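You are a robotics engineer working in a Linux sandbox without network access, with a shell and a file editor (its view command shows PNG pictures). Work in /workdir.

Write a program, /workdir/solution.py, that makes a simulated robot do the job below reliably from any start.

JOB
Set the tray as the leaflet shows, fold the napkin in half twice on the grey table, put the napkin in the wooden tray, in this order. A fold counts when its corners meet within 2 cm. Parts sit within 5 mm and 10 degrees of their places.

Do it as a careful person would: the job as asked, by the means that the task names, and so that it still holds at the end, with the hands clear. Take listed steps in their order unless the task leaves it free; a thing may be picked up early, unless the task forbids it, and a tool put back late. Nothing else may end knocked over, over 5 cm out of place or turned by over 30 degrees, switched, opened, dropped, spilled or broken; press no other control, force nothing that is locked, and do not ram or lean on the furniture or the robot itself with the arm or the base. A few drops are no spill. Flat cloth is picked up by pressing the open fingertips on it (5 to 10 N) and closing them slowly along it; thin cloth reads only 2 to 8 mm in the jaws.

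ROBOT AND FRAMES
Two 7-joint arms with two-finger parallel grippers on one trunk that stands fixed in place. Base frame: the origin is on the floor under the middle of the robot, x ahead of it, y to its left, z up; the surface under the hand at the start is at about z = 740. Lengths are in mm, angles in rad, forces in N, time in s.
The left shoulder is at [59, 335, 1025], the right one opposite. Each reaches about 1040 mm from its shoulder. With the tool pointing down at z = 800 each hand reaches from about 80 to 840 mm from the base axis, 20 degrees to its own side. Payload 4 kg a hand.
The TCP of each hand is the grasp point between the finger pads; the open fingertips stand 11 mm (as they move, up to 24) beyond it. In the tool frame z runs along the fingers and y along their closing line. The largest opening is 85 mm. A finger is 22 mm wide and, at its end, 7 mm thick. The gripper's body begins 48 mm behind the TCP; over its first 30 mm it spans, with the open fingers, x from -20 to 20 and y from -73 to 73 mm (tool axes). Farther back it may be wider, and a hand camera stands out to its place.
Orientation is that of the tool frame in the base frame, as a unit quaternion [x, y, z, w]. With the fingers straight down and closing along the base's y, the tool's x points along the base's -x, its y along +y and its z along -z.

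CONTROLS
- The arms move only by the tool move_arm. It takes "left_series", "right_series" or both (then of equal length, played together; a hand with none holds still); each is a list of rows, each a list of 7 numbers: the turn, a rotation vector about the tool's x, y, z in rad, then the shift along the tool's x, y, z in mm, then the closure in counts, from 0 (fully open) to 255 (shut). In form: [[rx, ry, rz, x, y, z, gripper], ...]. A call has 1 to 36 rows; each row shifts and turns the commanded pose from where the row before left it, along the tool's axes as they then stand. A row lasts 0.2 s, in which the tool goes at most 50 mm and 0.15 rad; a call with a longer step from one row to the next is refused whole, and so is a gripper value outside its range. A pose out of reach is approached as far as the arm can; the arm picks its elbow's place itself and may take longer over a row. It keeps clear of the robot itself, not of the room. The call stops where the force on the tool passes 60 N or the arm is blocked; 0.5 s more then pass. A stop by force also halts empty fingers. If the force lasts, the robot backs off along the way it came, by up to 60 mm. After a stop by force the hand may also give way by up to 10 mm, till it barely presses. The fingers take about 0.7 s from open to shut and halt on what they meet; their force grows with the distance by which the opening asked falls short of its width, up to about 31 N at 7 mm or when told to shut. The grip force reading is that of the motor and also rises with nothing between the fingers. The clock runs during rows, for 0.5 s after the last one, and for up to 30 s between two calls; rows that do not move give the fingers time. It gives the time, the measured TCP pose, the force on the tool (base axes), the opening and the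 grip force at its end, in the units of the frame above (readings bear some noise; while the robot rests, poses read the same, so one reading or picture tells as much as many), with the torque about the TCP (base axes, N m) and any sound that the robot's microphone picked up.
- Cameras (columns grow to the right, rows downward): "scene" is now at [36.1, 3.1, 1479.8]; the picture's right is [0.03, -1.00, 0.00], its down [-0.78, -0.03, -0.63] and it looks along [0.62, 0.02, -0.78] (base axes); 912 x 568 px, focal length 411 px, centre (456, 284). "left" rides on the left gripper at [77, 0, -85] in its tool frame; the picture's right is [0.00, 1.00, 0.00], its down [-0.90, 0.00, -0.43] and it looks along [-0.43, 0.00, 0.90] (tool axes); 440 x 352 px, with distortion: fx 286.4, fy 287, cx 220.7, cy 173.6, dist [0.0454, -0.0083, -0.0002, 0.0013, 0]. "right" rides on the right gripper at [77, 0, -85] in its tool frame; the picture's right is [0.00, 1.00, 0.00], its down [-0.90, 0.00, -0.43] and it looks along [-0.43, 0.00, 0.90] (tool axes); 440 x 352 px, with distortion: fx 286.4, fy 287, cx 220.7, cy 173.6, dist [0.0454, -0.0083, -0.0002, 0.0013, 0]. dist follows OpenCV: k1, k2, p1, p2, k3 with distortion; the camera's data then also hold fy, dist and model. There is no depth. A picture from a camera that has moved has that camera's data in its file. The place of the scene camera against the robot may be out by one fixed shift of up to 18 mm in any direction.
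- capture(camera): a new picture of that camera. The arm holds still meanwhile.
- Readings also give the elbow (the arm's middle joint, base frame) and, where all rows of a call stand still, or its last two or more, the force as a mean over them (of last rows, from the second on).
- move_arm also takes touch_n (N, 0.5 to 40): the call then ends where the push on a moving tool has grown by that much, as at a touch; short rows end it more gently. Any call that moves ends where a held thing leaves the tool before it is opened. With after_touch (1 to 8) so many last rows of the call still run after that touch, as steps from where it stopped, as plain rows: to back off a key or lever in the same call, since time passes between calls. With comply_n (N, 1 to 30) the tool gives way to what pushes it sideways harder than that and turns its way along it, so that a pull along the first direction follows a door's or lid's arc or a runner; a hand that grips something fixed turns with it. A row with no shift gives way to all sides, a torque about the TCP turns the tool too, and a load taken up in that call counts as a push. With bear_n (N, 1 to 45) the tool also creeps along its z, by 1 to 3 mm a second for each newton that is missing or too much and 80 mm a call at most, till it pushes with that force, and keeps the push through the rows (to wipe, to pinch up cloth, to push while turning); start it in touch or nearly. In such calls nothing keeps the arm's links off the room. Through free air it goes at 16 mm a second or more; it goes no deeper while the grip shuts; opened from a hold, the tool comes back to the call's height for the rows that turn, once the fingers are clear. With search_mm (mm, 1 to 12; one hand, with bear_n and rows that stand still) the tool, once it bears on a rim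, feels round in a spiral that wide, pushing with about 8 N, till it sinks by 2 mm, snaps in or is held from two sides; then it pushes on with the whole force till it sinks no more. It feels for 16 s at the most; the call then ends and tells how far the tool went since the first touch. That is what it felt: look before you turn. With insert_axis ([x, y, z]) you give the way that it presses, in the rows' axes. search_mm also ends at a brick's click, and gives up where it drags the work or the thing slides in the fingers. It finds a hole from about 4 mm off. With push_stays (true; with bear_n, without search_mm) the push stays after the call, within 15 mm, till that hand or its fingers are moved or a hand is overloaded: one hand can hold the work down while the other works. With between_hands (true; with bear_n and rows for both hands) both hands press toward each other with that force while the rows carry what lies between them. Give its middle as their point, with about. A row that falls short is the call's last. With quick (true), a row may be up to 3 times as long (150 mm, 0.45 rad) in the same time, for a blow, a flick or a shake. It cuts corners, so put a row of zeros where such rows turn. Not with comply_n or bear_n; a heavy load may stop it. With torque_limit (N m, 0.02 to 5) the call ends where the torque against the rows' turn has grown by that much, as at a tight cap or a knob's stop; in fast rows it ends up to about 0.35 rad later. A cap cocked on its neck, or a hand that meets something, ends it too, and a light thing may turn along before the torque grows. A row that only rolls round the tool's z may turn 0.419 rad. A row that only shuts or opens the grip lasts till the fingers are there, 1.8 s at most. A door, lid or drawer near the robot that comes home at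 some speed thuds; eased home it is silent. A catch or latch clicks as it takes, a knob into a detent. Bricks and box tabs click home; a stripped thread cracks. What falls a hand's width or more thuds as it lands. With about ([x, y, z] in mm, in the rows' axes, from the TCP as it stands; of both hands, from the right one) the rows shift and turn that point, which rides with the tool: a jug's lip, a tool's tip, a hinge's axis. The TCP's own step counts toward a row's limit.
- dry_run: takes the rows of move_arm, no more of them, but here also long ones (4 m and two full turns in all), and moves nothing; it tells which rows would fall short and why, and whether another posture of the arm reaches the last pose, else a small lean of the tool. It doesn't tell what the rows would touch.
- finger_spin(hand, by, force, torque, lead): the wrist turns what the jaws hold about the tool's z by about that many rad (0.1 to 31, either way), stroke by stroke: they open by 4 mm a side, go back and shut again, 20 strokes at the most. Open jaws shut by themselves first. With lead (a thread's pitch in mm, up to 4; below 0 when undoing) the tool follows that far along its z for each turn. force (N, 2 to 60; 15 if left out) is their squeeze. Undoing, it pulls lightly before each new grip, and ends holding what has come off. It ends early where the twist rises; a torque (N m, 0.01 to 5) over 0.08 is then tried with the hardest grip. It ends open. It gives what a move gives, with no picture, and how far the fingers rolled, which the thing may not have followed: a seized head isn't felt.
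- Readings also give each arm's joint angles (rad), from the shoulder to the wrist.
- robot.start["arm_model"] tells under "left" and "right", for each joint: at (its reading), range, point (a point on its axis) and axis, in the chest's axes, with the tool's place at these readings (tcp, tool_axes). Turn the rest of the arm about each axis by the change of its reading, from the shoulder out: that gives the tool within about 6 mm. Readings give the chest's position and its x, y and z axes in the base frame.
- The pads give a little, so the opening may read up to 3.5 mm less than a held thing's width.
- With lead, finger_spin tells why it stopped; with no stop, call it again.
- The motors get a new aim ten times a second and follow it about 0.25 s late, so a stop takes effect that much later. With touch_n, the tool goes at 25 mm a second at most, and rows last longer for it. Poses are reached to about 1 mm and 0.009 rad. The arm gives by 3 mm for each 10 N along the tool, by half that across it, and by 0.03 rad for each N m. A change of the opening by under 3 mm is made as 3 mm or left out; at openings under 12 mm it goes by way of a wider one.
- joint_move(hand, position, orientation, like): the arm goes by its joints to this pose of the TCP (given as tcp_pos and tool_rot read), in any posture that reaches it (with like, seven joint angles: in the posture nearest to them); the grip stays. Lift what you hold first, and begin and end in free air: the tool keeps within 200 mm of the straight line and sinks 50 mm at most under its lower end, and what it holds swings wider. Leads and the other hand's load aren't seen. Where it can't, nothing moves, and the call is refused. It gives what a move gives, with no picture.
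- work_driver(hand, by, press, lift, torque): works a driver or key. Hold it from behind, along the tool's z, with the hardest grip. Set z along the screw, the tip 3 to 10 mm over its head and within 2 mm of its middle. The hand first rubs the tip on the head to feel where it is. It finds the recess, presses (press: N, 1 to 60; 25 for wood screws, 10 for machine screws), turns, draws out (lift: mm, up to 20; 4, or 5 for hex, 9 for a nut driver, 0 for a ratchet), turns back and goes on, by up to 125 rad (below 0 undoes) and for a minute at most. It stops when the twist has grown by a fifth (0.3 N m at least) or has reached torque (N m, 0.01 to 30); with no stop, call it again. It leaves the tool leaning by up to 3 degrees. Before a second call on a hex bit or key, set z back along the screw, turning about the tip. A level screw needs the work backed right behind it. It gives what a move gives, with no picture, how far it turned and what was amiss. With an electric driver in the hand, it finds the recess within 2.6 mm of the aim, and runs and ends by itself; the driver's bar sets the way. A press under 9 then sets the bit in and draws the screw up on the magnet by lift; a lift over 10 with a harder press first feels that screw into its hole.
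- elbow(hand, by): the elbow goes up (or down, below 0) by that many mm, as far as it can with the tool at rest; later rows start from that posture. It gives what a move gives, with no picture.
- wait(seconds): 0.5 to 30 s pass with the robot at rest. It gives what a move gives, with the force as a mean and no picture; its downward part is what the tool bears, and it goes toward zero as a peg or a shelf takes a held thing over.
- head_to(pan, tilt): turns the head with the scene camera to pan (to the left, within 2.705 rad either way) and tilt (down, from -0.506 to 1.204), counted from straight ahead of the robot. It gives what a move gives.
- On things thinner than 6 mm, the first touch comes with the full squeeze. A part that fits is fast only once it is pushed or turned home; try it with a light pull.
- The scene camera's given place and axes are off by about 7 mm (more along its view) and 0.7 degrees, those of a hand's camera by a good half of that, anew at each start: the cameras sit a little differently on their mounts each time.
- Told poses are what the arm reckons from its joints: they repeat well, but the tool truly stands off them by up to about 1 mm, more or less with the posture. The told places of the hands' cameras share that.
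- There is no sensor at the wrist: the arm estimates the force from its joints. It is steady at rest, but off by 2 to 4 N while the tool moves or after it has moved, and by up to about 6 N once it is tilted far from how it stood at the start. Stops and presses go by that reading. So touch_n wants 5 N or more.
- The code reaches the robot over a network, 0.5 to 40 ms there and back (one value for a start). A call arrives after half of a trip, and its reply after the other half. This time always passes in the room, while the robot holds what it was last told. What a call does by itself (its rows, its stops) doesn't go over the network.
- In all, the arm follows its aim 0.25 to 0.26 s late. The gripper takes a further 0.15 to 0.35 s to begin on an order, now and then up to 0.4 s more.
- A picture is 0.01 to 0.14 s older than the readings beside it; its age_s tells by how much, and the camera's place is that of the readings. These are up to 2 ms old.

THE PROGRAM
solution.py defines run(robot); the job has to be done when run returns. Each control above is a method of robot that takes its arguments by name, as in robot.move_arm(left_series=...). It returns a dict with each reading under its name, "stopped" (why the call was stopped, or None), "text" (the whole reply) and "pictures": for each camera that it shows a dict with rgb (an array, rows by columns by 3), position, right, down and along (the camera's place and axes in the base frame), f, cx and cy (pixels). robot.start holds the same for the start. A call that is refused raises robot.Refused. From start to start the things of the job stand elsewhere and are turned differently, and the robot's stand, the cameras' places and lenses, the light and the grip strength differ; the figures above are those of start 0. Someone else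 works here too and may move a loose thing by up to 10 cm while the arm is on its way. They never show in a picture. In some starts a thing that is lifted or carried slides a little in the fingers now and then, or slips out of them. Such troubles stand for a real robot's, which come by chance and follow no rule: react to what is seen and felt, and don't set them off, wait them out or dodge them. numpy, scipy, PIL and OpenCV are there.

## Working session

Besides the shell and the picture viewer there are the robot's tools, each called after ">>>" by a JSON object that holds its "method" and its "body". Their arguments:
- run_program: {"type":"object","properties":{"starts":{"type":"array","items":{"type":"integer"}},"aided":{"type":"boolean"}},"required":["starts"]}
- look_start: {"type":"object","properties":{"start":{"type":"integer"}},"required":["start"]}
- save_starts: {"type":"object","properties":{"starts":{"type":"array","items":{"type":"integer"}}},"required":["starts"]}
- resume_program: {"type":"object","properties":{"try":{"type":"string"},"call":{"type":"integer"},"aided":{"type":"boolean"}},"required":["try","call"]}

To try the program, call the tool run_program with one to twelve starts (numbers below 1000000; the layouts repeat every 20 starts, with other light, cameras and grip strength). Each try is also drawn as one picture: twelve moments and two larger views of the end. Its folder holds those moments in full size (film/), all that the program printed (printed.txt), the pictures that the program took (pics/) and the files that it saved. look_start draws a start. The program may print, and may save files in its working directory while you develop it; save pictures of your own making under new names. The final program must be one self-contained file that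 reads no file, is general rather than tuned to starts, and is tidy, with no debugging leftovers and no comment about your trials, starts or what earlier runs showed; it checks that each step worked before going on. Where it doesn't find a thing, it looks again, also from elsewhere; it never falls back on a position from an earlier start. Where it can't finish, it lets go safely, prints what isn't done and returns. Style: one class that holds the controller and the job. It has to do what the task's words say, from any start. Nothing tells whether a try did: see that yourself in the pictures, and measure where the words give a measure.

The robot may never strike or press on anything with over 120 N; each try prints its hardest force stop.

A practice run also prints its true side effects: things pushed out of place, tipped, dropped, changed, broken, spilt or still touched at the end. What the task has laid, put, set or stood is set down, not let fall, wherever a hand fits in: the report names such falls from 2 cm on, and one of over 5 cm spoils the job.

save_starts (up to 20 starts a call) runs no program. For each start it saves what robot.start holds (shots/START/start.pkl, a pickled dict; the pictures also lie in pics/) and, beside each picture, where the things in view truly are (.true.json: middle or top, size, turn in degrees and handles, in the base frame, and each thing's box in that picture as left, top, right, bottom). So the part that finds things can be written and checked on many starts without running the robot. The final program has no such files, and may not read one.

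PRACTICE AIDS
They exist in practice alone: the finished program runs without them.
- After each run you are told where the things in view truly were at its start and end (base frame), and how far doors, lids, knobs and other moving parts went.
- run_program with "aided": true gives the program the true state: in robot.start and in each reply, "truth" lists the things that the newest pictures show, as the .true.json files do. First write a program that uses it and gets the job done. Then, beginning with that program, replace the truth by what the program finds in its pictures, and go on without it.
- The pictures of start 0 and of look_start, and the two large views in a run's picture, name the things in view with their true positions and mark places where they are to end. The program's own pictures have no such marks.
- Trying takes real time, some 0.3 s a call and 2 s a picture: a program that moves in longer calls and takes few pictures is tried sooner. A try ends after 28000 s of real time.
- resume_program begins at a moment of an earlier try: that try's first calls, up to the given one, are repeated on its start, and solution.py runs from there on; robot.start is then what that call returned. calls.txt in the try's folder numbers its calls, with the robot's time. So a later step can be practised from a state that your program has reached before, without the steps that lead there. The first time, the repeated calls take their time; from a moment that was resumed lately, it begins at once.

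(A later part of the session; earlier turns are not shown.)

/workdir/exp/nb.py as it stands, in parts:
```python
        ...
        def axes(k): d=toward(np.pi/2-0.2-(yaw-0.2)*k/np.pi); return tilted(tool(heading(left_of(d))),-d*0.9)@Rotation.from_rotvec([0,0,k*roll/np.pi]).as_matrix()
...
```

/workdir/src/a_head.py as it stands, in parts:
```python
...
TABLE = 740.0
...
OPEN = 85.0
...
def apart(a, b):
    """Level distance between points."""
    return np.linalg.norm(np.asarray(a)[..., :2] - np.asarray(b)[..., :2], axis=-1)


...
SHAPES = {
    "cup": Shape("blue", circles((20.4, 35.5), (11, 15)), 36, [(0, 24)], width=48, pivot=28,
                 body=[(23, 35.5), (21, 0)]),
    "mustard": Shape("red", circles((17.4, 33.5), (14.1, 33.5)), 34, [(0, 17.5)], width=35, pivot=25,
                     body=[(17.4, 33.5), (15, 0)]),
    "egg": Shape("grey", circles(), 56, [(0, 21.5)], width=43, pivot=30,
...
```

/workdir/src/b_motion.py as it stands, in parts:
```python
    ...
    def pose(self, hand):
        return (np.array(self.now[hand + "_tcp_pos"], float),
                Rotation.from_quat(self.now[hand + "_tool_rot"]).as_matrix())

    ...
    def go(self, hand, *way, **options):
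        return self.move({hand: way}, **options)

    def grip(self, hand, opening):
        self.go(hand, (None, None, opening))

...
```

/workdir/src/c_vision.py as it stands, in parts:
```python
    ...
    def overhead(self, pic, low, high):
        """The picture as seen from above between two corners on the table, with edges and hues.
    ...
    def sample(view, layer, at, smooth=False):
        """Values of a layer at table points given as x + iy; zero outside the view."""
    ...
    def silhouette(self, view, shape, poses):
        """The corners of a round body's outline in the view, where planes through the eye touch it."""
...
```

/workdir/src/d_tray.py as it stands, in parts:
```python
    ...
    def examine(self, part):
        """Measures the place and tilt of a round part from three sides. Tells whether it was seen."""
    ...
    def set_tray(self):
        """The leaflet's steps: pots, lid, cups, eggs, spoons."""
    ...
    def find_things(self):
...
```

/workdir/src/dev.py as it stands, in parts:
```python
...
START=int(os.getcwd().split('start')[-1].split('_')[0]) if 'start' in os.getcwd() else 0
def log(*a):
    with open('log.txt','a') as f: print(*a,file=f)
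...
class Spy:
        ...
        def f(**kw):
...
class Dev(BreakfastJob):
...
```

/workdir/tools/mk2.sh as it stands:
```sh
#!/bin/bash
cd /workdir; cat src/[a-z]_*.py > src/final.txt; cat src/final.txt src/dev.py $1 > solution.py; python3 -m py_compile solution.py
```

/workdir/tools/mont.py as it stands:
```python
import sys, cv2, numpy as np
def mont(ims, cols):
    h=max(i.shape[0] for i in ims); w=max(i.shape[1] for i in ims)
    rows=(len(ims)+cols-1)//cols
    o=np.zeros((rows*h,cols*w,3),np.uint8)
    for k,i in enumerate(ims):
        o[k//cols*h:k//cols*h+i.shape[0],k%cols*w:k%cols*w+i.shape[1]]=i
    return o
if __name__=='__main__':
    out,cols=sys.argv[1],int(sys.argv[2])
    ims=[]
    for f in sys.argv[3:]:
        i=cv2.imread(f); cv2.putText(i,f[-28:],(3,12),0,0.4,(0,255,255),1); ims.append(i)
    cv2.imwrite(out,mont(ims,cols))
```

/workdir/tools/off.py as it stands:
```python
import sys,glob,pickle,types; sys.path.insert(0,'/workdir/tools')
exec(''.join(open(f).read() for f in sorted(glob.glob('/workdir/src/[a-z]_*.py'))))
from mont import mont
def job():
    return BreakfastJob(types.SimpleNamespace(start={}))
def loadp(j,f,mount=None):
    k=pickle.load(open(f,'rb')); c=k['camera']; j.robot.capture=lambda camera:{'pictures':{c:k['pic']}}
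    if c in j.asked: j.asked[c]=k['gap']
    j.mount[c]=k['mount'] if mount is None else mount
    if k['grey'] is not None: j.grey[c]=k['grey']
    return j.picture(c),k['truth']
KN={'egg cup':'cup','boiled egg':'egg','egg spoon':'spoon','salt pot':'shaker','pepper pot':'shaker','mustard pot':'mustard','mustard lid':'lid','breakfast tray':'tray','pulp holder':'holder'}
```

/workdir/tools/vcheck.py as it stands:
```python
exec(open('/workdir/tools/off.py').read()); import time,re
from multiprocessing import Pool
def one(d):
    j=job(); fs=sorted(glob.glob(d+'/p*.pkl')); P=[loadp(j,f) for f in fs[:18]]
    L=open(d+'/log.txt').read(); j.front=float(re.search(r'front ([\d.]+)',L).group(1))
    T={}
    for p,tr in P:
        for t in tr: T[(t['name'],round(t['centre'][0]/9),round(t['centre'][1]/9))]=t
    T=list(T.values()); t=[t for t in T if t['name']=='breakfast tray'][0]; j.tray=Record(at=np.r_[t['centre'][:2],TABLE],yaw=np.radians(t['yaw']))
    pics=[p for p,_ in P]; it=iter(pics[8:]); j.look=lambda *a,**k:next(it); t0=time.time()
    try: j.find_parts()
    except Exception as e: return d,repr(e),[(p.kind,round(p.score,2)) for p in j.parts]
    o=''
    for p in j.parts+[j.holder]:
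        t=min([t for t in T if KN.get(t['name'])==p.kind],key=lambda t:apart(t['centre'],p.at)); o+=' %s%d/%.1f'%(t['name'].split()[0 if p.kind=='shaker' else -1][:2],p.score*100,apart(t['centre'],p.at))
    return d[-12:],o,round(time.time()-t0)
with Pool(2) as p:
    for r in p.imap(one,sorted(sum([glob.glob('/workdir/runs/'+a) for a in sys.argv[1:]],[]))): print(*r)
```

```bash
cd /workdir; sed -i "s/for t in tr: T\[/for t in [t for t in tr if 'centre' in t]: T[/" tools/vcheck.py; OMP_NUM_THREADS=1 timeout 560 python3 tools/vcheck.py '046_*' '033_*'
```

```text
033_start160  pe47/1.5 sa64/1.6 cu82/0.9 cu77/0.8 po64/1.2 li75/1.0 sp78/2.4 sp72/1.3 eg57/0.8 eg56/1.4 ho81/1.2 15
033_start161  pe55/1.0 sa64/1.4 cu66/1.9 cu67/1.0 po58/1.0 li71/0.2 sp67/0.6 sp63/2.3 eg69/1.1 eg54/2.1 ho84/0.4 12
033_start163  pe60/0.8 sa58/1.4 cu77/1.4 cu74/0.9 po61/1.1 li56/0.3 sp72/0.3 sp63/1.6 eg67/0.8 eg59/1.1 ho84/1.0 12
033_start166  pe68/1.1 sa65/0.6 cu77/0.7 cu77/0.2 po61/1.1 li74/0.7 sp76/1.5 sp67/1.9 eg64/0.7 eg55/1.6 ho81/0.5 13
033_start169  pe63/0.5 sa68/0.4 cu84/0.6 cu79/0.5 po65/0.7 li76/0.4 sp77/0.7 sp76/0.7 eg61/1.0 eg57/1.4 ho84/0.5 15
033_start171  pe46/0.6 sa69/1.2 cu81/1.0 cu78/0.7 po68/1.0 li78/0.4 sp75/0.9 sp75/1.7 eg61/1.2 eg55/1.0 ho81/0.4 13
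033_start173  pe60/0.4 sa69/0.7 cu81/0.7 cu75/0.4 po62/0.9 li75/0.8 sp76/0.9 sp73/1.4 eg60/0.4 eg56/1.7 ho80/0.2 14
033_start174  pe64/0.6 sa57/0.9 cu75/0.8 cu77/0.8 po64/1.1 li76/1.4 sp71/0.8 sp67/0.2 eg58/0.8 eg57/2.9 ho85/1.2 13
033_start176  pe66/0.3 sa63/0.5 cu77/1.2 cu77/1.2 po64/1.0 li72/1.0 sp71/1.0 sp74/1.9 eg67/2.5 eg60/1.6 ho79/0.5 13
033_start178  pe68/0.7 sa65/0.6 cu80/1.1 cu80/0.8 po63/0.6 li77/0.9 sp75/1.3 sp76/1.3 eg60/2.0 eg58/0.5 ho86/1.0 13
046_start184  pe44/0.3 sa66/0.3 cu81/0.4 cu78/1.1 po72/1.2 li76/0.8 sp76/1.0 sp74/1.8 eg75/1.3 eg56/1.7 ho91/0.9 15
046_start185  pe61/2.4 sa67/0.8 cu69/1.7 cu68/1.8 po56/1.4 li75/1.4 sp76/1.9 sp73/1.8 eg83/1.1 eg59/1.2 ho69/2.0 14
046_start186  pe70/0.9 sa63/0.3 cu80/0.5 cu77/0.7 po60/0.8 li74/0.6 sp73/1.9 sp68/1.7 eg60/1.6 eg61/0.9 ho76/0.6 17
046_start187  pe65/1.3 sa66/0.6 cu82/1.0 cu81/0.9 po65/1.7 li73/1.4 sp75/1.8 sp74/2.2 eg58/2.2 eg58/2.1 ho74/1.6 15
046_start188  pe65/1.1 sa71/0.9 cu83/1.0 cu81/0.8 po63/0.8 li75/0.9 sp74/1.9 sp70/0.9 eg62/1.7 eg59/1.6 ho89/1.0 14
046_start189  pe63/0.5 sa71/1.0 cu85/0.5 cu78/1.2 po63/0.7 li76/1.1 sp73/1.7 sp75/0.4 eg60/2.4 eg58/0.6 ho82/1.0 15
046_start190  pe67/1.1 sa58/1.4 cu79/1.5 cu76/1.3 po66/1.3 li70/1.4 sp69/1.6 sp76/2.8 eg58/0.9 eg57/0.9 ho82/1.3 17
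046_start191  pe51/0.8 sa61/1.2 cu77/1.4 cu73/1.6 po65/0.8 li76/1.5 sp76/2.3 sp73/2.0 eg61/1.3 eg59/0.7 ho78/1.1 16
```

```bash
cd /workdir; cat > exp/t1.py <<'E'
_take=Dev.take; _set=Dev.set_part; RNG=np.random.default_rng(START)
def take(s,part,axes):
    h=_take(s,part,axes)
    if h is not None and not getattr(part,'dropped',0) and SHAPES[part.kind].body and (part.kind in('egg','shaker') or RNG.random()<0.5):
        part.dropped=1; p,R=s.pose('right'); a=RNG.uniform(0.5,0.8) if part.kind!='egg' else RNG.uniform(0.2,0.7)
        if part.kind in('cup','mustard'): a=1.0
        R2=R@Rotation.from_rotvec([0,a,0]).as_matrix()
        s.go('right',(p,R2),(p-40*Z,R2)); s.held=None; s.go('right',(None,None,SHAPES[part.kind].width+14),(None,None,None,3)); s.go('right',(p+20*Z,R),(None,None,0))
        log('  DROPPED')
    return h
def set_part(s,part,name,spot):
    if part.kind in('spoon','lid'): return
    try: _set(s,part,name,spot)
    except RuntimeError as e: log('FAIL',e); s.grip('right',OPEN)
Dev.take=take; Dev.set_part=set_part
def main(s): s.find_things(); s.set_tray()
AWAY=False
E
tools/mk2.sh exp/t1.py
```

```text
(no output)
```

>>> {"method": "run_program", "body": {"starts": [200,202,207,213], "aided": true}}

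```text
start 200: the program ran to its end; ended at 853 s after 416 calls; force stops 0; side effects: bt pepper broken; spilled 8 ml or g; something was spilt; picture: runs/049_start200/film.png
truly, at the start (base frame, mm): breakfast tray middle [717.0, -252.0, 751.0], turned 100.0 degrees; egg cup middle [463.0, -140.0, 758.0], turned 90.0 degrees; boiled egg middle [499.0, 12.0, 772.0], turned 90.0 degrees; egg cup middle [531.0, -153.0, 758.0], turned 90.0 degrees; boiled egg middle [499.0, -62.0, 772.0], turned 90.0 degrees; egg spoon middle [493.0, -227.0, 748.0], turned -84.0 degrees; egg spoon middle [472.0, -289.0, 748.0], turned 102.0 degrees; salt pot middle [469.0, -373.0, 768.0], turned -24.0 degrees; pepper pot middle [415.0, -359.0, 768.0], turned 13.0 degrees; mustard pot middle [536.0, -370.0, 757.0], turned -4.0 degrees; mustard lid middle [480.0, 159.0, 754.0], turned 70.0 degrees; napkin middle [710.0, 268.0, 740.0], its own corners [[528.0, 395.0, 741.0], [582.0, 97.0, 741.0], [882.0, 146.0, 741.0], [827.0, 444.0, 741.0]], 100% lying open; grey table top [747.0, 34.0, 740.0], turned 90.0 degrees; wooden tray top [731.0, -330.0, 748.0], turned 100.0 degrees; pulp holder middle [499.0, -25.0, 749.0], turned 90.0 degrees
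truly, at the end (base frame, mm): breakfast tray middle [717.0, -252.0, 751.0], turned 100.0 degrees; egg cup middle [703.0, -192.0, 770.0], turned 82.0 degrees; boiled egg middle [776.0, -178.0, 796.0], turned 157.0 degrees; egg cup middle [777.0, -178.0, 770.0], turned 82.0 degrees; boiled egg middle [703.0, -193.0, 796.0], turned 140.0 degrees; egg spoon middle [494.0, -227.0, 748.0], turned -84.0 degrees; egg spoon middle [474.0, -289.0, 748.0], turned 102.0 degrees; salt pot middle [622.0, -167.0, 780.0], turned 52.0 degrees; pepper pot middle [-7467.0, 4048.0, -59976.0], turned 72.0 degrees; mustard pot middle [612.0, -119.0, 769.0], turned 16.0 degrees; mustard lid middle [480.0, 159.0, 754.0], turned 70.0 degrees; napkin middle [710.0, 268.0, 740.0], its own corners [[528.0, 395.0, 741.0], [582.0, 97.0, 741.0], [882.0, 146.0, 741.0], [827.0, 444.0, 741.0]], 100% lying open; grey table top [747.0, 34.0, 740.0], turned 90.0 degrees; wooden tray top [731.0, -330.0, 748.0], turned 100.0 degrees; breakfast leaflet middle [976.0, -166.0, 873.0], turned -90.0 degrees; pulp holder middle [494.0, -34.0, 749.0], turned 86.0 degrees

start 202: the program ran to its end; ended at 1276 s after 593 calls; force stops 0; side effects: bt pepper broken; spilled 8 ml or g; something was spilt; picture: runs/049_start202/film.png
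truly, at the start (base frame, mm): breakfast tray middle [723.0, -246.0, 751.0], turned 87.0 degrees; egg cup middle [459.0, -159.0, 758.0], turned 90.0 degrees; boiled egg middle [490.0, -4.0, 772.0], turned 68.0 degrees; egg cup middle [531.0, -153.0, 758.0], turned 90.0 degrees; boiled egg middle [662.0, 8.0, 768.0], turned 123.0 degrees; egg spoon middle [497.0, -217.0, 748.0], turned -89.0 degrees; egg spoon middle [479.0, -279.0, 748.0], turned -95.0 degrees; salt pot middle [550.0, -377.0, 768.0], turned 169.0 degrees; pepper pot middle [434.0, -357.0, 768.0], turned 46.0 degrees; mustard pot middle [491.0, -345.0, 757.0], turned 95.0 degrees; mustard lid middle [473.0, 147.0, 754.0], turned 60.0 degrees; napkin middle [712.0, 258.0, 740.0], its own corners [[587.0, 441.0, 741.0], [533.0, 143.0, 741.0], [830.0, 83.0, 741.0], [885.0, 381.0, 741.0]], 100% lying open; grey table top [747.0, 34.0, 740.0], turned 90.0 degrees; wooden tray top [719.0, -326.0, 748.0], turned 87.0 degrees; pulp holder middle [476.0, -38.0, 749.0], turned 68.0 degrees
truly, at the end (base frame, mm): breakfast tray middle [723.0, -246.0, 751.0], turned 87.0 degrees; egg cup middle [725.0, -185.0, 770.0], turned 43.0 degrees; boiled egg middle [798.0, -188.0, 796.0], turned -126.0 degrees; egg cup middle [798.0, -188.0, 770.0], turned 68.0 degrees; boiled egg middle [725.0, -184.0, 796.0], turned -24.0 degrees; egg spoon middle [497.0, -217.0, 748.0], turned -89.0 degrees; egg spoon middle [479.0, -279.0, 748.0], turned -95.0 degrees; salt pot middle [649.0, -191.0, 780.0], turned -113.0 degrees; pepper pot middle [-7470.0, 4048.0, -60022.0], turned 150.0 degrees; mustard pot middle [657.0, -91.0, 769.0], turned -59.0 degrees; mustard lid middle [473.0, 147.0, 754.0], turned 60.0 degrees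; napkin middle [712.0, 258.0, 740.0], its own corners [[587.0, 441.0, 741.0], [533.0, 143.0, 741.0], [830.0, 83.0, 741.0], [885.0, 381.0, 741.0]], 100% lying open; grey table top [747.0, 34.0, 740.0], turned 90.0 degrees; wooden tray top [719.0, -326.0, 748.0], turned 87.0 degrees; breakfast leaflet middle [983.0, -125.0, 873.0], turned -89.0 degrees; pulp holder middle [477.0, -37.0, 749.0], turned 68.0 degrees

start 207: the program ran to its end; ended at 914 s after 439 calls; force stops 0; side effects: none; picture: runs/049_start207/film.png
truly, at the start (base frame, mm): breakfast tray middle [738.0, -137.0, 751.0], turned -88.0 degrees; egg cup middle [564.0, -81.0, 758.0], turned 61.0 degrees; boiled egg middle [480.0, 39.0, 772.0], turned 93.0 degrees; egg cup middle [471.0, -121.0, 758.0], turned 69.0 degrees; boiled egg middle [484.0, -35.0, 772.0], turned 93.0 degrees; egg spoon middle [493.0, -193.0, 748.0], turned -94.0 degrees; egg spoon middle [516.0, -247.0, 748.0], turned -89.0 degrees; salt pot middle [565.0, -369.0, 768.0], turned -133.0 degrees; pepper pot middle [497.0, -316.0, 768.0], turned 82.0 degrees; mustard pot middle [500.0, -376.0, 757.0], turned -2.0 degrees; mustard lid middle [459.0, 127.0, 754.0], turned -15.0 degrees; napkin middle [715.0, 256.0, 740.0], its own corners [[585.0, 436.0, 741.0], [538.0, 137.0, 741.0], [838.0, 84.0, 741.0], [884.0, 383.0, 741.0]], 100% lying open; grey table top [747.0, 34.0, 740.0], turned 90.0 degrees; wooden tray top [736.0, -57.0, 748.0], turned -88.0 degrees; pulp holder middle [482.0, 2.0, 749.0], turned 93.0 degrees
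truly, at the end (base frame, mm): breakfast tray middle [740.0, -137.0, 751.0], turned -88.0 degrees; egg cup middle [745.0, -199.0, 770.0], turned 43.0 degrees; boiled egg middle [670.0, -201.0, 796.0], turned 92.0 degrees; egg cup middle [670.0, -200.0, 770.0], turned 54.0 degrees; boiled egg middle [745.0, -199.0, 796.0], turned -7.0 degrees; egg spoon middle [493.0, -193.0, 748.0], turned -94.0 degrees; egg spoon middle [516.0, -247.0, 748.0], turned -89.0 degrees; salt pot middle [818.0, -185.0, 780.0], turned -12.0 degrees; pepper pot middle [822.0, -235.0, 780.0], turned -145.0 degrees; mustard pot middle [613.0, -325.0, 755.0], turned -174.0 degrees; mustard lid middle [459.0, 127.0, 754.0], turned -15.0 degrees; napkin middle [715.0, 256.0, 740.0], its own corners [[585.0, 436.0, 741.0], [538.0, 137.0, 741.0], [838.0, 84.0, 741.0], [884.0, 383.0, 741.0]], 100% lying open; grey table top [747.0, 34.0, 740.0], turned 90.0 degrees; wooden tray top [737.0, -57.0, 748.0], turned -88.0 degrees; pulp holder middle [483.0, 1.0, 749.0], turned 94.0 degrees; breakfast leaflet middle [974.0, -164.0, 873.0], turned -91.0 degrees

start 213: the program ran to its end; ended at 1100 s after 522 calls; force stops 0; side effects: none; picture: runs/049_start213/film.png
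truly, at the start (base frame, mm): breakfast tray middle [659.0, -137.0, 751.0], turned -92.0 degrees; egg cup middle [403.0, -153.0, 758.0], turned 93.0 degrees; boiled egg middle [409.0, 40.0, 772.0], turned 85.0 degrees; egg cup middle [490.0, -140.0, 758.0], turned 89.0 degrees; boiled egg middle [403.0, -33.0, 772.0], turned 85.0 degrees; egg spoon middle [460.0, -214.0, 748.0], turned -100.0 degrees; egg spoon middle [458.0, -293.0, 748.0], turned -97.0 degrees; salt pot middle [453.0, -369.0, 768.0], turned -73.0 degrees; pepper pot middle [386.0, -405.0, 768.0], turned -19.0 degrees; mustard pot middle [603.0, -385.0, 757.0], turned -42.0 degrees; mustard lid middle [401.0, 203.0, 754.0], turned -108.0 degrees; napkin middle [605.0, 246.0, 740.0], its own corners [[455.0, 410.0, 741.0], [442.0, 108.0, 741.0], [745.0, 89.0, 741.0], [758.0, 391.0, 741.0]], 100% lying open; grey table top [697.0, 34.0, 740.0], turned 90.0 degrees; wooden tray top [661.0, -57.0, 748.0], turned -92.0 degrees; pulp holder middle [406.0, 3.0, 749.0], turned 85.0 degrees
truly, at the end (base frame, mm): breakfast tray middle [659.0, -137.0, 751.0], turned -92.0 degrees; egg cup middle [659.0, -199.0, 770.0], turned 48.0 degrees; boiled egg middle [584.0, -196.0, 796.0], turned 61.0 degrees; egg cup middle [584.0, -196.0, 770.0], turned 80.0 degrees; boiled egg middle [658.0, -199.0, 796.0], turned 60.0 degrees; egg spoon middle [460.0, -214.0, 748.0], turned -98.0 degrees; egg spoon middle [458.0, -293.0, 748.0], turned -97.0 degrees; salt pot middle [734.0, -191.0, 780.0], turned -72.0 degrees; pepper pot middle [664.0, -49.0, 763.0], turned 146.0 degrees; mustard pot middle [733.0, -289.0, 769.0], turned -43.0 degrees; mustard lid middle [401.0, 203.0, 754.0], turned -108.0 degrees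; napkin middle [605.0, 246.0, 740.0], its own corners [[455.0, 410.0, 741.0], [442.0, 108.0, 741.0], [745.0, 89.0, 741.0], [758.0, 391.0, 741.0]], 100% lying open; grey table top [697.0, 34.0, 740.0], turned 90.0 degrees; wooden tray top [661.0, -57.0, 748.0], turned -92.0 degrees; pulp holder middle [407.0, 3.0, 749.0], turned 84.0 degrees; breakfast leaflet middle [920.0, -189.0, 873.0], turned -92.0 degrees
```

```bash
cd /workdir; cat > tools/rl.sh <<'E'
#!/bin/bash
for d in /workdir/runs/$1; do echo "== ${d##*start}"; sed -n '/^parts/,$p' $d/log.txt | tail -n +2 | grep -vE "fit n|MOVED|left the tool|DROPPED" | sed -E 's/boiled //;s/ +/ /g;s/: row.*(changed by as muc|blocked)//;s/ w [0-9.]+ F .*//;s/ Fz.*//;s/release/rel/;s/fallen/f/;s/sight/s/;s/egg p([0-9]+) egg/E\1/;s/(s|f) p([0-9]+) [a-z ]+ s0/\1\2 /;s/\.0([],])/\1/g' | tr '\n' '|' | sed -E 's/\|(\[[0-9]+\] [a-z])/\n\1/g'; echo; done
E
chmod +x tools/rl.sh; tools/rl.sh '049_start20[07]'
```

```text
== 200
[48] mustard pot| plan [-0.13 -0. ] [ 0.3 -0. ]| s18 .70 e(0.3,-0.6)| rel ([740, 774], 0) w 0.0| MISS w 85.1| plan [-0.13 -0. ] [ 0.3 -0. ]| s19 .00 e(-32.5,4.5)| SEEK mustard| f22 .61 e(0.1,-0.2)| f25 .68 e(0.1,-0.3)| plan [-0.13 -0. ] [ 0.3 -0. ]| s26 .73 e(0.7,-0.4)| rel ([752, 786], 0) w 34.4| s28 .63 e(0.4,0.3)|SET mustard pot off [-1.2 -0.5] z [752, 786] tilt 0
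[94] pepper pot| plan [-0.13 -0. ] [ 1.2 -0. ]| s29 .44 e(-0.3,-0.3)| [101] SHORT ['right(row 5: joint 4 at its end (1 is at the shoulder); short by 0.0 mm and 0.08']| rel ([740, 797], 0) w 0.0| SEEK shaker| f32 .32 e(-8.5,-28.7) T90/0 y179 z-13.0| f35 .68 e(-0.2,0.2)| plan [-0.13 -0. ] [ 1.2 -0. ]| s36 .63 e(-0.3,-0.2)| rel ([752, 809], 0) w 30.1| s38 .67 e(0.2,0.5)|SET pepper pot off [-0.5 0.3] z [752, 809] tilt 0
[137] salt pot| plan [-0.13 -0. ] [-0.58 -0. ]| s39 .10 e(-160.7,-224.2)| SEEK shaker| f42 .39 e(-133.4,-96.8) T90/0 y-168 z-25.0| f45 .34 e(-152.5,-85.6) T90/0 y4 z-25.0| plan NONE| plan [ 0.09 -0.3 ] [ 2.09 -0.3 ]| s46 .36 e(-143.4,-83.7) T90/0 y4 z-25.0| plan [ 0.09 -0.3 ] [ 2.09 -0.3 ]| s47 .35 e(-134.9,-83.1) T90/0 y4 z-25.0| plan [ 0.09 -0.3 ] [ 2.09 -0.3 ]| s48 .35 e(-120.4,-86.2) T90/0 y4 z-25.0| plan [ 0.09 -0.25] [ 2.09 -0.25]| s49 .37 e(-139.8,-84.0) T90/0 y4 z-25.0| plan [ 0.09 -0.1 ] [ 2.09 -0.1 ]| s50 .33 e(-138.7,-83.9) T90/0 y4 z-25.0| [178] stopped: row 10 (right hand): the force on the tool changed by as mu [ 494. -250. 778.]| rel ([752, 809], 0) w 48.1| MISS w 84.8| plan NONE| plan [ 0.09 -0.15] [ 2.09 -0.15]| s51 .32 e(-138.5,-84.2) T90/0 y4 z-25.0| [186] stopped [ 493. -250. 779.]| rel ([752, 809], 0) w 48.1| MISS w 84.8| plan NONE| plan [ 0.09 -0.15] [ 2.09 -0.15]| s52 .33 e(-136.1,-90.8) T90/0 y4 z-25.0| [194] stopped: row 10 (right hand): the force on the tool changed by as mu [ 496. -257. 779.]| rel ([752, 809], 0) w 48.4| MISS w 85.1| plan NONE| plan [ 0.09 -0.2 ] [ 2.09 -0.2 ]| s53 .35 e(-133.6,-83.3) T90/0 y4 z-25.0| [202] stopped [ 499. -250. 779.]| rel ([752, 809], 0) w 48.4| MISS w 85.1| plan NONE| plan [ 0.09 -0.3 ] [ 2.09 -0.3 ]| s54 .43 e(-153,-84.1) T90/0 y4 z-25.0| plan [ 0.09 -0.3 ] [ 2.09 -0.3 ]| s55 .35 e(-145.1,-83.3) T90/0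 y4 z-25.0| [214] stopped: row 10 (right hand): the force on the tool changed by as mu [ 488. -249. 780.]| rel ([752, 809], 0) w 48.1| MISS w 85.1| plan NONE| plan [ 0.09 -0.1 ] [ 2.09 -0.1 ]| s56 .30 e(-149.1,-97.6) T90/0 y4 z-25.0| plan [ 0.09 -0.2 ] [ 2.09 -0.2 ]| s57 .27 e(-146.7,-83.8) T90/0 y4 z-25.0| SEEK shaker| f60 .36 e(-125.8,-81.1) T90/0 y8 z-25.0| f63 .33 e(-138.9,-97.3) T90/0 y13 z-25.0| plan [ 0.23 -0.15] [ 2.09 -0.15]| s64 .36 e(-116.6,-94.0) T90/0 y13 z-25.0| plan [0.23 0.1 ] [2.09 0.1 ]| s65 .36 e(-112.7,-78.4) T90/0 y13 z-25.0| plan [ 0.23 -0.3 ] [ 2.09 -0.3 ]| s66 .39 e(-131.2,-89.4) T90/0 y13 z-25.0|FAIL the shaker could not be seen clearly
[255] egg cup| plan [ 0.45 -0. ] [ 0.15 -0. ]| s67 .72 e(-0.1,-0.8)| [264] SHORT ['right(row 8: joint 4 at its end (1 is at the shoulder); short by 0.0 mm and 0.10']| rel ([740, 776], 0) w 0.0| SEEK cup| f70 .81 e(-0.1,0.4)| f73 .53 e(-0,0.2)| plan [ 0.45 -0. ] [ 0.15 -0. ]| s74 .68 e(-0.1,0.6)| rel ([752, 788], 0) w 46.1| s76 .65 e(-0.1,-0.2)|SET egg cup off [-0.7 -0.8] z [752, 788] tilt 0
[301] egg cup| plan [0.3 0.15] [0.15 0.15]| s77 .71 e(0,-0.2)| rel ([752, 788], 0) w 46.1| s79 .58 e(-0.2,-0.3)|SET egg cup off [ 0.6 -0.1] z [752, 788] tilt 0
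[316] egg| plan [ 0.6 -0. ] [ 0.15 -0. ]| s80 .66 e(-0.3,-0.8)| rel ([731, 812], 53) w 0.0| SEEK egg| f83 .56 e(0.3,-0.4) T0/53 y0 z-4.0| E86 s0.69 e(-0.7,-0.3) T57/53 y-144 z-1.1| plan [0.62 0.8 ] [ 1.5 -0.2]| s87 .61 e(0.3,0.4) T57/53 y-144 z-1.1| [355] SLIDE egg [-3. 0. 19. 53.] -> [-3. -0. 19. 4.] at [702, -191, 946] w 42.5| rel ([766, 826], 4) w 42.5| E90 s0.76 e(0.2,0.4) T4/3 y157 z0.0|SET egg off [ 0.1 -0.8] z [767, 826] tilt 3
[366] egg| plan [0.6 0.2] [0.15 0.2 ]| s91 .67 e(-0.2,-0.3)| rel ([735, 809], 65) w 0.0| SEEK egg| f94 .59 e(0.4,-1.8) T90/65 y64 z-10.5| E97 s0.68 e(-0.9,-0.2) T64/65 y-116 z-0.9| plan [1.11 0.85] [ 2.4 -0.28]| s98 .71 e(-0.1,0.7) T64/65 y-116 z-0.9| [405] SLIDE egg [-3. -0. 20. 65.] -> [-4. -0. 20. 2.] at [776, -178, 947] w 41.6| rel ([767, 825], 2) w 41.6| E101 s0.73 e(0.4,-0.2) T4/1 y-158 z0.1|SET egg off [-0.8 0.3] z [767, 825] tilt 1|real 1491 clock 853.2 calls 416|
== 207
[48] mustard pot| plan [0.6 0.25] [0. 0.25]| s18 .73 e(-0.2,0.1)| rel ([730, 782], 85) w 0.0| SEEK mustard| f21 .72 e(-0.2,-1.1) T90/85 y63 z1.5| f24 .57 e(-0.5,1.2) T90/85 y-121 z1.5| plan NONE| plan [1.02 0.2 ] [0.39 0.2 ]| s25 .58 e(-1.2,1.1) T90/85 y-121 z1.5| [83] stopped [ 532. -331. 819.]| rel ([730, 782], 85) w 52.8| MISS w 85.3| plan NONE| plan [1.02 0.2 ] [0.39 0.2 ]| s26 .57 e(-0.3,0.8) T90/85 y-121 z1.5| [90] stopped [ 534. -332. 819.]| rel ([730, 782], 85) w 53.1| MISS w 85.3| plan NONE| plan [1.02 0.2 ] [0.39 0.2 ]| s27 .59 e(-1,1.3) T90/85 y-121 z1.5| [97] stopped [ 532. -331. 819.]| rel ([730, 782], 85) w 53.1| MISS w 85.3| plan NONE| plan [1.02 0.2 ] [0.39 0.2 ]| s28 .59 e(-0.8,1.1) T90/85 y-121 z1.5| [104] stopped [ 533. -331. 819.]| rel ([730, 782], 85) w 52.8| MISS w 85.3| plan NONE| plan [1.02 0.2 ] [0.39 0.2 ]| s29 .60 e(-0.8,1.4) T90/85 y-121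 z1.5| [111] stopped [ 533. -332. 819.]| rel ([730, 782], 85) w 52.8| MISS w 84.7| plan NONE| plan [1.02 0.2 ] [0.39 0.2 ]| s30 .59 e(-0.6,1.2) T90/85 y-121 z1.5| [118] stopped [ 533. -332. 819.]| rel ([730, 782], 85) w 52.8| MISS w 84.7| plan NONE| plan [1.02 0.2 ] [0.39 0.2 ]| s31 .60 e(-0.4,1.1) T90/85 y-121 z1.5| [125] stopped [ 533. -333. 819.]| rel ([730, 782], 85) w 53.6| MISS w 85.3|FAIL the mustard pot could not be set in its place
[128] pepper pot| plan [0. 0.3] [0.15 0.3 ]| s32 .64 e(0.3,0.4)| [135] SHORT ['right(row 5: joint 4 at its end (1 is at the shoulder); short by 0.0 mm and 0.10']| rel ([736, 775], 90) w 0.0| SEEK shaker| f35 .69 e(-1,0.5) T90/90 y154 z0.0| f38 .58 e(-1.3,0.3) T90/90 y150 z0.0| plan [ 2.63 -0.54] [0.15 1.03]| s39 .54 e(-0.9,2.6) T90/90 y150 z0.0| [166] SLIDE shaker [-7. 1. 24. 90.] -> [-8. -0. 27. 2.] at [821, -234, 926] w 29.9| [169] stopped [ 802. -237. 801.]| [171] stopped [ 801. -237. 801.]| [173] stopped [ 804. -236. 801.]| [175] stopped [ 802. -235. 801.]| [177] stopped [ 802. -239. 801.]| [179] stopped [ 803. -238. 801.]| rel ([752, 810], 2) w 29.9| s40 .64 e(-0.3,0.4)|SET pepper pot off [ 2.5 -0.5] z [752, 809] tilt 0
[182] salt pot| plan [-0.13 0.5 ] [-0.73 0.5 ]| s41 .59 e(0.3,0.2)| [189] SHORT ['right(row 6: joint 4 at its end (1 is at the shoulder); short by 0.0 mm and 0.10']| rel ([734, 777], 90) w 0.0| SEEK shaker| f44 .81 e(-1.7,0.1) T90/90 y-8 z0.0| f47 .58 e(-2.9,-0.5) T90/90 y178 z0.0| plan [-0.03 1.03] [ 2.4 -0.54]| s48 .53 e(-12.5,0.2) T90/90 y178 z0.0| plan [-0.03 1.03] [ 2.4 -0.54]| s49 .54 e(-3.1,-1.5) T90/90 y178 z0.0| plan [-0.03 1.03] [ 2.4 -0.54]| s50 .53 e(-3,-0.3) T90/90 y178 z0.0| refused joint_move it found no way there; nothing moved| [228] SHORT ['right(row 18: joint 4 at its end (1 is at the shoulder);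 short by 7.0 mm and 0.0']| [228] SLIDE shaker [-0. 0. 29. 90.] -> [ -0. 0. 29. 153.] at [752, -239, 921] w 29.9| [229] SLIDE shaker [ -0. 0. 29. 153.] -> [ -1. 0. 30. 177.] at [819, -186, 801] w 29.6| [231] stopped [ 807. -174. 807.]| [233] stopped [ 808. -175. 807.]| [235] stopped [ 805. -173. 807.]| [237] stopped [ 805. -175. 807.]| rel ([751, 810], 177) w 29.6| s51 .40 e(2.7,-2.4) T0/180 y0 z0.5| plan [1.05 0.5 ] [-0.73 0.5 ]| s52 .40 e(0.2,0.1) T0/180 y0 z0.5| rel ([752, 809], 180) w 29.6| s54 .41 e(0.4,-0.6) T0/180 y0 z0.5|SET salt pot off [-1.1 -0.1] z [752, 809] tilt 180
[258] egg cup| plan [0.45 0.05] [0.15 0.05]| s55 .75 e(-0.7,0.3)| rel ([752, 788], 0) w 47.3| s57 .66 e(-1,-0.5)|SET egg cup off [ 1.8 -0. ] z [752, 788] tilt 0
[273] egg cup| plan [ 0.45 -0. ] [ 0.15 -0. ]| s58 .78 e(-0.6,-0.2)| rel ([740, 776], 0) w 0.0| SEEK cup| f61 .79 e(-1.1,-0.5)| f64 .59 e(-0.8,-0.4)| plan [ 0.45 -0. ] [ 0.15 -0. ]| s65 .77 e(-0.6,-0.6)| rel ([751, 793], 5) w 45.2| s67 .68 e(-0.7,-0.6)|SET egg cup off [0.9 1.8] z [752, 788] tilt 0
[318] egg| plan [0.6 0.1] [0.15 0.1 ]| s68 .66 e(-0.3,0.0)| rel ([732, 809], 26) w 0.0| SEEK egg| f71 .58 e(-0.9,-1.2) T0/26 y0 z-2.0| E74 s0.68 e(-0.6,0.0) T35/26 y-124 z-0.1| plan [0.97 0.71] [0.15 0.1 ]| s75 .55 e(-0.9,-2.3) T35/26 y-124 z-0.1| [357] SLIDE egg [-2. 0. 21. 26.] -> [-1. -0. 21. 11.] at [747, -199, 945] w 42.0| rel ([764, 828], 11) w 42.0| E78 s0.80 e(0.4,-0.2) T10/12 y60 z-0.1| plan [1.05 0.1 ] [0.15 0.29]| s79 .79 e(0.2,-0.3) T10/12 y60 z-0.1| rel ([766, 826], 4) w 41.2| E83 s0.80 e(-0.2,0.1) T4/4 y-111 z-0.2|SET egg off [1. 0.5] z [766, 826] tilt 4
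[387] egg| plan [ 0.75 -0. ] [ 0.15 -0. ]| s84 .69 e(-0.6,-0.1)| rel ([735, 810], 65) w 0.0| SEEK egg| f87 .58 e(-0.4,-3.1) T90/65 y74 z-10.5| E90 s0.73 e(-0.6,-0.6) T66/65 y-118 z-0.6| plan [1.07 0.87] [ 1.2 -0.29]| s91 .68 e(0.4,-0.1) T66/65 y-118 z-0.6| refused joint_move it found no way there; nothing moved| [426] SLIDE egg [-3. -0. 18. 65.] -> [-3. -0. 19. 3.] at [668, -201, 948] w 42.0| rel ([768, 826], 2) w 42.0| E94 s0.79 e(-0.1,0.4) T0/1 y-117 z-0.4|SET egg off [ 0.7 -0.4] z [768, 824] tilt 1|real 1508 clock 914.2 calls 437|
```

```bash
cd /workdir; tools/rl.sh '049_start2[01][23]' | grep -vE "^\[[0-9]+\] egg cup" | sed -E 's/\| \[[0-9]+\] SHORT[^|]*//g;s/ e\([^)]*\)/ /g' | cut -c1-1150
```

```text
== 202
[48] mustard pot| plan [ 0. -0.] [ 0.45 -0. ]| s18 .72 | rel ([732, 780], 85) w 0.0| SEEK mustard| f21 .64  T90/85 y63 z1.5| f24 .49  T90/85 y76 z1.5| plan [-1.8 0.98] [ 1.8 -0.59]| s25 .50  T90/85 y76 z1.5| [87] SLIDE mustard [-3. 1. 26. 85.] -> [-2. 1. 26. 7.] at [656, -93, 919] w 33.6| [92] stopped [652. -79. 794.]| rel ([751, 790], 7) w 33.6| s26 .69 |SET mustard pot off [2.7 0.4] z [752, 786] tilt 0
[97] pepper pot| plan [ 0. -0.] [ 0.75 -0. ]| s27 .49 | rel ([740, 797], 0) w 0.0| SEEK shaker| f30 .38  T90/0 y-1 z-13.0| f33 .37  T90/0 y3 z-13.0| plan NONE| plan [ 0.05 -0.25] [ 2.05 -0.25]| s34 .33  T90/0 y3 z-13.0| [131] stopped: row 10 (right hand): the force on the tool changed by as mu [ 487. -245. 779.]| rel ([740, 797], 0) w 48.3| MISS w 85.1| plan NONE| plan [ 0.05 -0.25] [ 2.05 -0.25]| s35 .34  T90/0 y3 z-13.0| plan [ 0.05 -0.3 ] [ 2.05 -0.3 ]| s36 .29  T90/0 y3 z-13.0| SEEK shaker| f39 .39  T90/0 y1 z-13.0| f42 .32  T90/0 y-166 z-13.0| plan [0.23 0.5 ] [-1.09 0.5 ]| s43 .31  T90/0 y-166 z-13.0| plan [ 0.23 -0. ] [-1.09 -0. ]| s44 .38  T90/0 y-166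 z-13.0| plan [ 0.23 -0.15] [-1.09 -0.15]| s45 .36  T90/0 y-166 z-13.0| [173] stopped [ 454. -195. 796.]| rel ([740, 797], 0) w 48.3| MISS w 85.1| plan NONE| plan [ 0.23 -0.05] [ 0.01 -0.05]| s46 .39  T90/0 y-166 z-13.0| [180] stopped [ 457. -196. 797.]| rel ([740, 797], 0) w 48.3| MISS w 85.1| plan NONE| plan [0.23 0.5 ] [0.01 0.5 ]| s47 .36  T90/0 y-166 z-13.0| plan [ 0.23 -0. ] [ 0.01 -0. ]| s48 .32  T90/0 y-166 z-13.0| plan [ 0.23 -0.05] [ 0.01 -0.05]| s49 .38  T90/0 y-166 z
[227] salt pot| plan [-0.13 -0. ] [ 0.3 -0. ]| s55 .68 | rel ([735, 775], 90) w 0.0| SEEK shaker| f58 .84  T90/90 y177 z0.0| f61 .63  T90/90 y177 z0.0| plan NONE| plan [-0.04 -0. ] [ 0.01 -0. ]| s62 .76  T90/90 y177 z0.0| rel ([743, 784], 89) w 30.1| SEEK shaker| f66 .79  T90/90 y-177 z0.0| f69 .64  T90/90 y179 z0.0| plan [-0. 0.98] [ 1.5 -0.59]| s70 .78  T90/90 y179 z0.0| refused joint_move it found no way there; nothing moved| [298] SLIDE shaker [-1. -1. 24. 90.] -> [-1. 0. 25. 0.] at [649, -190, 931] w 30.1| rel ([752, 809], 0) w 30.1| s71 .73 |SET salt pot off [0.5 0.3] z [752, 809] tilt 0
[395] egg| plan [0.45 0.05] [0.15 0.05]| s93 .76 | rel ([729, 793], 84) w 0.0| SEEK egg| f96 .74  T90/84 y13 z0.5| E99 s0.71  T72/84 y-159 z-0.6| plan [0.35 0.85] [-1.48 -0.42]| s100 .81  T72/84 y-159 z-0.6| refused joint_move it found no way there; nothing moved| [434] SLIDE egg [-3. -0. 18. 84.] -> [-2. -0. 18. 12.] at [725, -186, 947] w 41.9| rel ([763, 829], 12) w 41.9| E103 s0.78  T10/13 y91 z-0.1| plan [1.6 0.06] [0.15 0.23]| s104 .76  T10/13 y91 z-0.1| rel ([766, 826], 3) w 42.2| E108 s0.79  T4/3 y-77 z-0.2|SET egg off [-0.1 -0.2] z [767, 826] tilt 3
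[464] egg| plan [0.6 0.25] [0.15 0.25]| s109 .70 | rel ([731, 810], 32) w 0.0| SEEK egg| f112 .60  T0/32 y0 z-2.0| E115 s0.70  T37/32 y-160 z-0.4| plan [-2.81 -0.41] [0.15 0.24]| s116 .52  T37/32 y-160 z-0.4| refused joint_move it found no way there; nothing moved| [503] SLIDE egg [ 1. -0. 19. 32.] -> [ 0. 0. 19. 6.] at [798, -188, 947] w 41.6| rel ([766, 827], 5) w 41.6| E119 s0.80  T7/5 y-162 z-0.1| plan [0.31 0.4 ] [0.15 0.27]| s120 .71  T7/5 y-162 z-0.1| rel ([767, 825], 3) w 41.6| E124 s0.78  T6/2 y-178 z-0.1| plan [0.03 0.38] [0.15 0.27]| s125 .67  T6/2 y-178 z-0.1| rel ([764, 828], 9) w 41.3| E129 s0.67  T13/9 y4 z-0.1| plan [0.07 0.24] [0.15 0.48]| s130 .72  T13/9 y4 z-0.1| rel ([766, 826], 5) w 41.9| E134 s0.81  T6/3 y-166 z0.1| plan [0.24 0.39] [0.15 0.27]| s135 .69  T6/3 y-166 z0.1| rel ([766, 826], 5) w 41.3| E139 s0.78  T5/3 y160 z0.0|SET egg off [-0.8 -0.5] z [766, 826] tilt 3|real 1990 clock 1276.5 calls 590|
== 213
[48] mustard pot| plan [-0.13 -0. ] [ 0. -0.]| s18 .69 | rel ([752, 786], 0) w 33.6| s20 .57 |SET mustard pot off [ 1.7 -1.4] z [752, 786] tilt 0
[63] pepper pot| plan [-0.13 -0. ] [ 0.9 -0. ]| s21 .42 | rel ([734, 777], 90) w 0.0| SEEK shaker| f24 .54  T90/90 y163 z0.0| f27 .63  T90/90 y-9 z0.0| plan NONE| plan [-0.16 0.1 ] [-2.16 0.1 ]| s28 .50  T90/90 y-9 z0.0| [97] stopped [ 457. -401. 818.]| rel ([734, 777], 90) w 48.3| MISS w 84.8| plan NONE| plan [-0.16 0.1 ] [-2.16 0.1 ]| s29 .56  T90/90 y-9 z0.0| [104] stopped [ 457. -401. 818.]| rel ([734, 777], 90) w 48.0| MISS w 84.8| plan NONE| plan [-0.16 0.1 ] [-2.16 0.1 ]| s30 .55  T90/90 y-9 z0.0| [111] stopped [ 458. -402. 819.]| rel ([734, 777], 90) w 48.0| MISS w 85.1| plan NONE| plan [-0.16 0.1 ] [-2.16 0.1 ]| s31 .53  T90/90 y-9 z0.0| [118] stopped [ 457. -404. 814.]| rel ([734, 777], 90)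 w 48.3| MISS w 85.1| plan NONE| plan [-0.16 -0.3 ] [-2.16 -0.3 ]| s32 .52  T90/90 y-9 z0.0| [125] stopped [ 467. -403. 809.]| rel ([734, 777], 90) w 48.0| MISS w 85.1| plan NONE| plan [-0.16 0.05] [-2.16 0.05]| s33 .42  T90/90 y-9 z0.0| plan [-0.16 -0.3 ] [-2.16 -0.3 ]| s34 .45  T90/90 y-9 z0.0| plan [-0.16 0.05] [-2.16 0.05]| s35 .44  T90/90 y-9 z0.0| [140] stopped: row 10 (right hand): the force on the tool changed by as mu [ 458. -40
[176] salt pot| plan [-0.13 0.05] [0.15 0.05]| s44 .60 | plan [0. 0.05] [0.15 0.05]| s45 .62 | rel ([740, 797], 0) w 0.0| SEEK shaker| f48 .65 | f51 .63 | plan [0. 0.05] [0.15 0.05]| s52 .61 | rel ([740, 797], 0) w 0.0| MISS w 85.1| plan [0. 0.05] [0.15 0.05]| s53 .18 | SEEK shaker| f56 .69 | f59 .54 | plan [0. 0.05] [0.15 0.05]| s60 .55 | [246] stopped [ 735. -188. 823.]| [248] stopped [ 732. -188. 823.]| [250] stopped [ 735. -187. 823.]| [252] stopped [ 733. -187. 823.]| [254] stopped [ 734. -189. 823.]| [256] stopped [ 734. -189. 823.]| rel ([752, 810], 2) w 30.1| s62 .65 |SET salt pot off [-0.1 -3. ] z [752, 809] tilt 0
[346] egg| plan [ 0.75 -0. ] [ 0.3 -0. ]| s83 .68 | rel ([730, 812], 49) w 0.0| SEEK egg| f86 .63  T0/49 y0 z-3.0| E89 s0.65  T51/49 y120 z1.2| plan [ 2.1 -0.32] [0.3 0.57]| s90 .49  T51/49 y120 z1.2| [385] SLIDE egg [-2. 1. 21. 49.] -> [-1. 2. 21. 12.] at [658, -199, 944] w 42.2| rel ([762, 829], 12) w 41.9| E93 s0.75  T13/13 y114 z0.4| plan [-1.14 0.23] [ 0.3 -0.01]| s94 .78  T13/13 y114 z0.4| rel ([767, 825], 3) w 41.6| E98 s0.77  T2/3 y-69 z0.6|SET egg off [ 1.1 -1. ] z [767, 825] tilt 3
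[415] egg| plan [ 0.75 -0. ] [ 0.3 -0. ]| s99 .62 | rel ([736, 807], 43) w 0.0| SEEK egg| f102 .61  T0/43 y0 z-4.0| E105 s0.64  T44/43 y174 z0.5| plan [-0.09 0.73] [ 0.3 -0.04]| s106 .61  T44/43 y174 z0.5| [454] SLIDE egg [-2. 0. 21. 43.] -> [-3. 1. 21. 4.] at [583, -197, 946] w 42.2| rel ([766, 826], 4) w 42.2| E109 s0.71  T13/10 y-16 z0.4| plan [-0.28 -0.21] [0.3 0.03]| s110 .67  T13/10 y-16 z0.4| rel ([765, 827], 8) w 41.9| E114 s0.69  T13/11 y-97 z0.6| plan [1.43 0.23] [ 0.3 -0.01]| s115 .78  T13/11 y-97 z0.6| rel ([766, 826], 6) w 41.9| E119 s0.75  T9/9 y39 z0.8| plan [ 0.68 -0.14] [0.3 0.03]| s120 .71  T9/9 y39 z0.8| rel ([766, 826], 4) w 41.3| E124 s0.71  T-5/3 y-124 z0.9|SET egg off [ 1.1 -0.1] z [767, 826] tilt 3|real 1773 clock 1100.2 calls 522|
```

```bash
cd /workdir; cat > tools/ov.py <<'E'
exec(open('/workdir/tools/off.py').read())
def views_of(j,run,last,n=3):
    P=[loadp(j,'/workdir/runs/%s/p%03d.pkl'%(run,i)) for i in range(last-n+1,last+1)]; return [p for p,_ in P],P[-1][1]
def draw(j,v,f,half=48,k=4):
    pose=np.array([[*f.at,f.yaw,f.tilt]]); c=j.silhouette(v,SHAPES[f.kind],pose)[0]; m=c.mean(); half=abs(c-m).max()*1.25; N=240; k=N/2/half
    g=np.linspace(-half,half,N); at=m+g[:,None]+1j*g
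    im=np.dstack([j.sample(v,v.rgb[...,i].astype(float),at,True) for i in (2,1,0)]); im=np.uint8((im/im.max())**0.7*255).copy()
    for p in (c-m+half*(1+1j))*k: cv2.circle(im,(int(p.imag),int(p.real)),1,(0,0,255),-1)
    return im
def aim(pics):
    A=sum(np.eye(3)-np.outer(p.axes[:,2],p.axes[:,2]) for p in pics); b=sum((np.eye(3)-np.outer(p.axes[:,2],p.axes[:,2]))@p.position for p in pics); return np.linalg.solve(A,b)
def redo(run,last,kind):
    j=job(); pics,tr=views_of(j,run,last); piv=aim(pics); t=[t for t in tr if t['name']=='breakfast tray']
    j.tray=Record(at=np.r_[t[0]['centre'][:2],TABLE],yaw=np.radians(t[0]['yaw'])) if t else Record(at=np.zeros(3),yaw=0)
    it=iter(pics); j.look=lambda *a,**k:next(it); part=Record(kind=kind,at=piv-SHAPES[kind].pivot*Z,yaw=0,tilt=0); out=[]
    j.adopt=lambda p,f:out.append(f); j.examine(part)
    return j,[j.overhead(p,piv-150,piv+150) for p in pics],out[0],min([t for t in tr if KN.get(t['name'])==kind],key=lambda t:apart(t['centre'],piv))
if __name__=='__main__':
    ims=[]
    for a in sys.argv[1:]:
        run,last,kind=a.split(':'); j,V,f,t=redo('049_start'+run if len(run)<4 else run,int(last),kind); print(a,f.score.round(2),np.degrees([f.yaw,f.tilt]).round(),f.at.round(1),t['centre'],t['tilt'])
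        ims.append(np.hstack([draw(j,v,f) for v in V]))
    if len(ims)%2: ims.append(ims[0]*0)
    cv2.imwrite('/workdir/view/a.png',np.vstack([np.hstack(ims[i:i+2]) for i in range(0,len(ims),2)]))
E
python3 tools/ov.py 207:47:shaker 213:27:shaker 207:38:shaker 202:61:shaker 213:109:egg 202:124:egg 207:24:mustard 202:24:mustard
```

```text
207:47:shaker 0.58 [178.  90.] [ 638.7 -381.2  719. ] [649.0, -381.0, 755.0] 90
213:27:shaker 0.62 [0. 0.] [ 451.6 -368.4  740. ] [451.0, -402.0, 755.0] 90
207:38:shaker 0.58 [152.  90.] [ 460.8 -328.9  719. ] [469.0, -332.0, 755.0] 90
202:61:shaker 0.63 [178.  90.] [ 523.6 -379.8  719. ] [531.0, -380.0, 755.0] 90
213:109:egg 0.71 [289.   7.] [ 584.1 -196.5  768.5] [585.0, -197.0, 796.0] 10
202:124:egg 0.78 [194.   0.] [ 798.7 -187.7  767.9] [798.0, -187.0, 796.0] 2
207:24:mustard 0.58 [244.  90.] [ 536.9 -330.   732.5] [539.0, -323.0, 756.0] 85
202:24:mustard 0.48 [70. 90.] [ 452.4 -444.4  732.5] [451.0, -450.0, 756.0] 85
```

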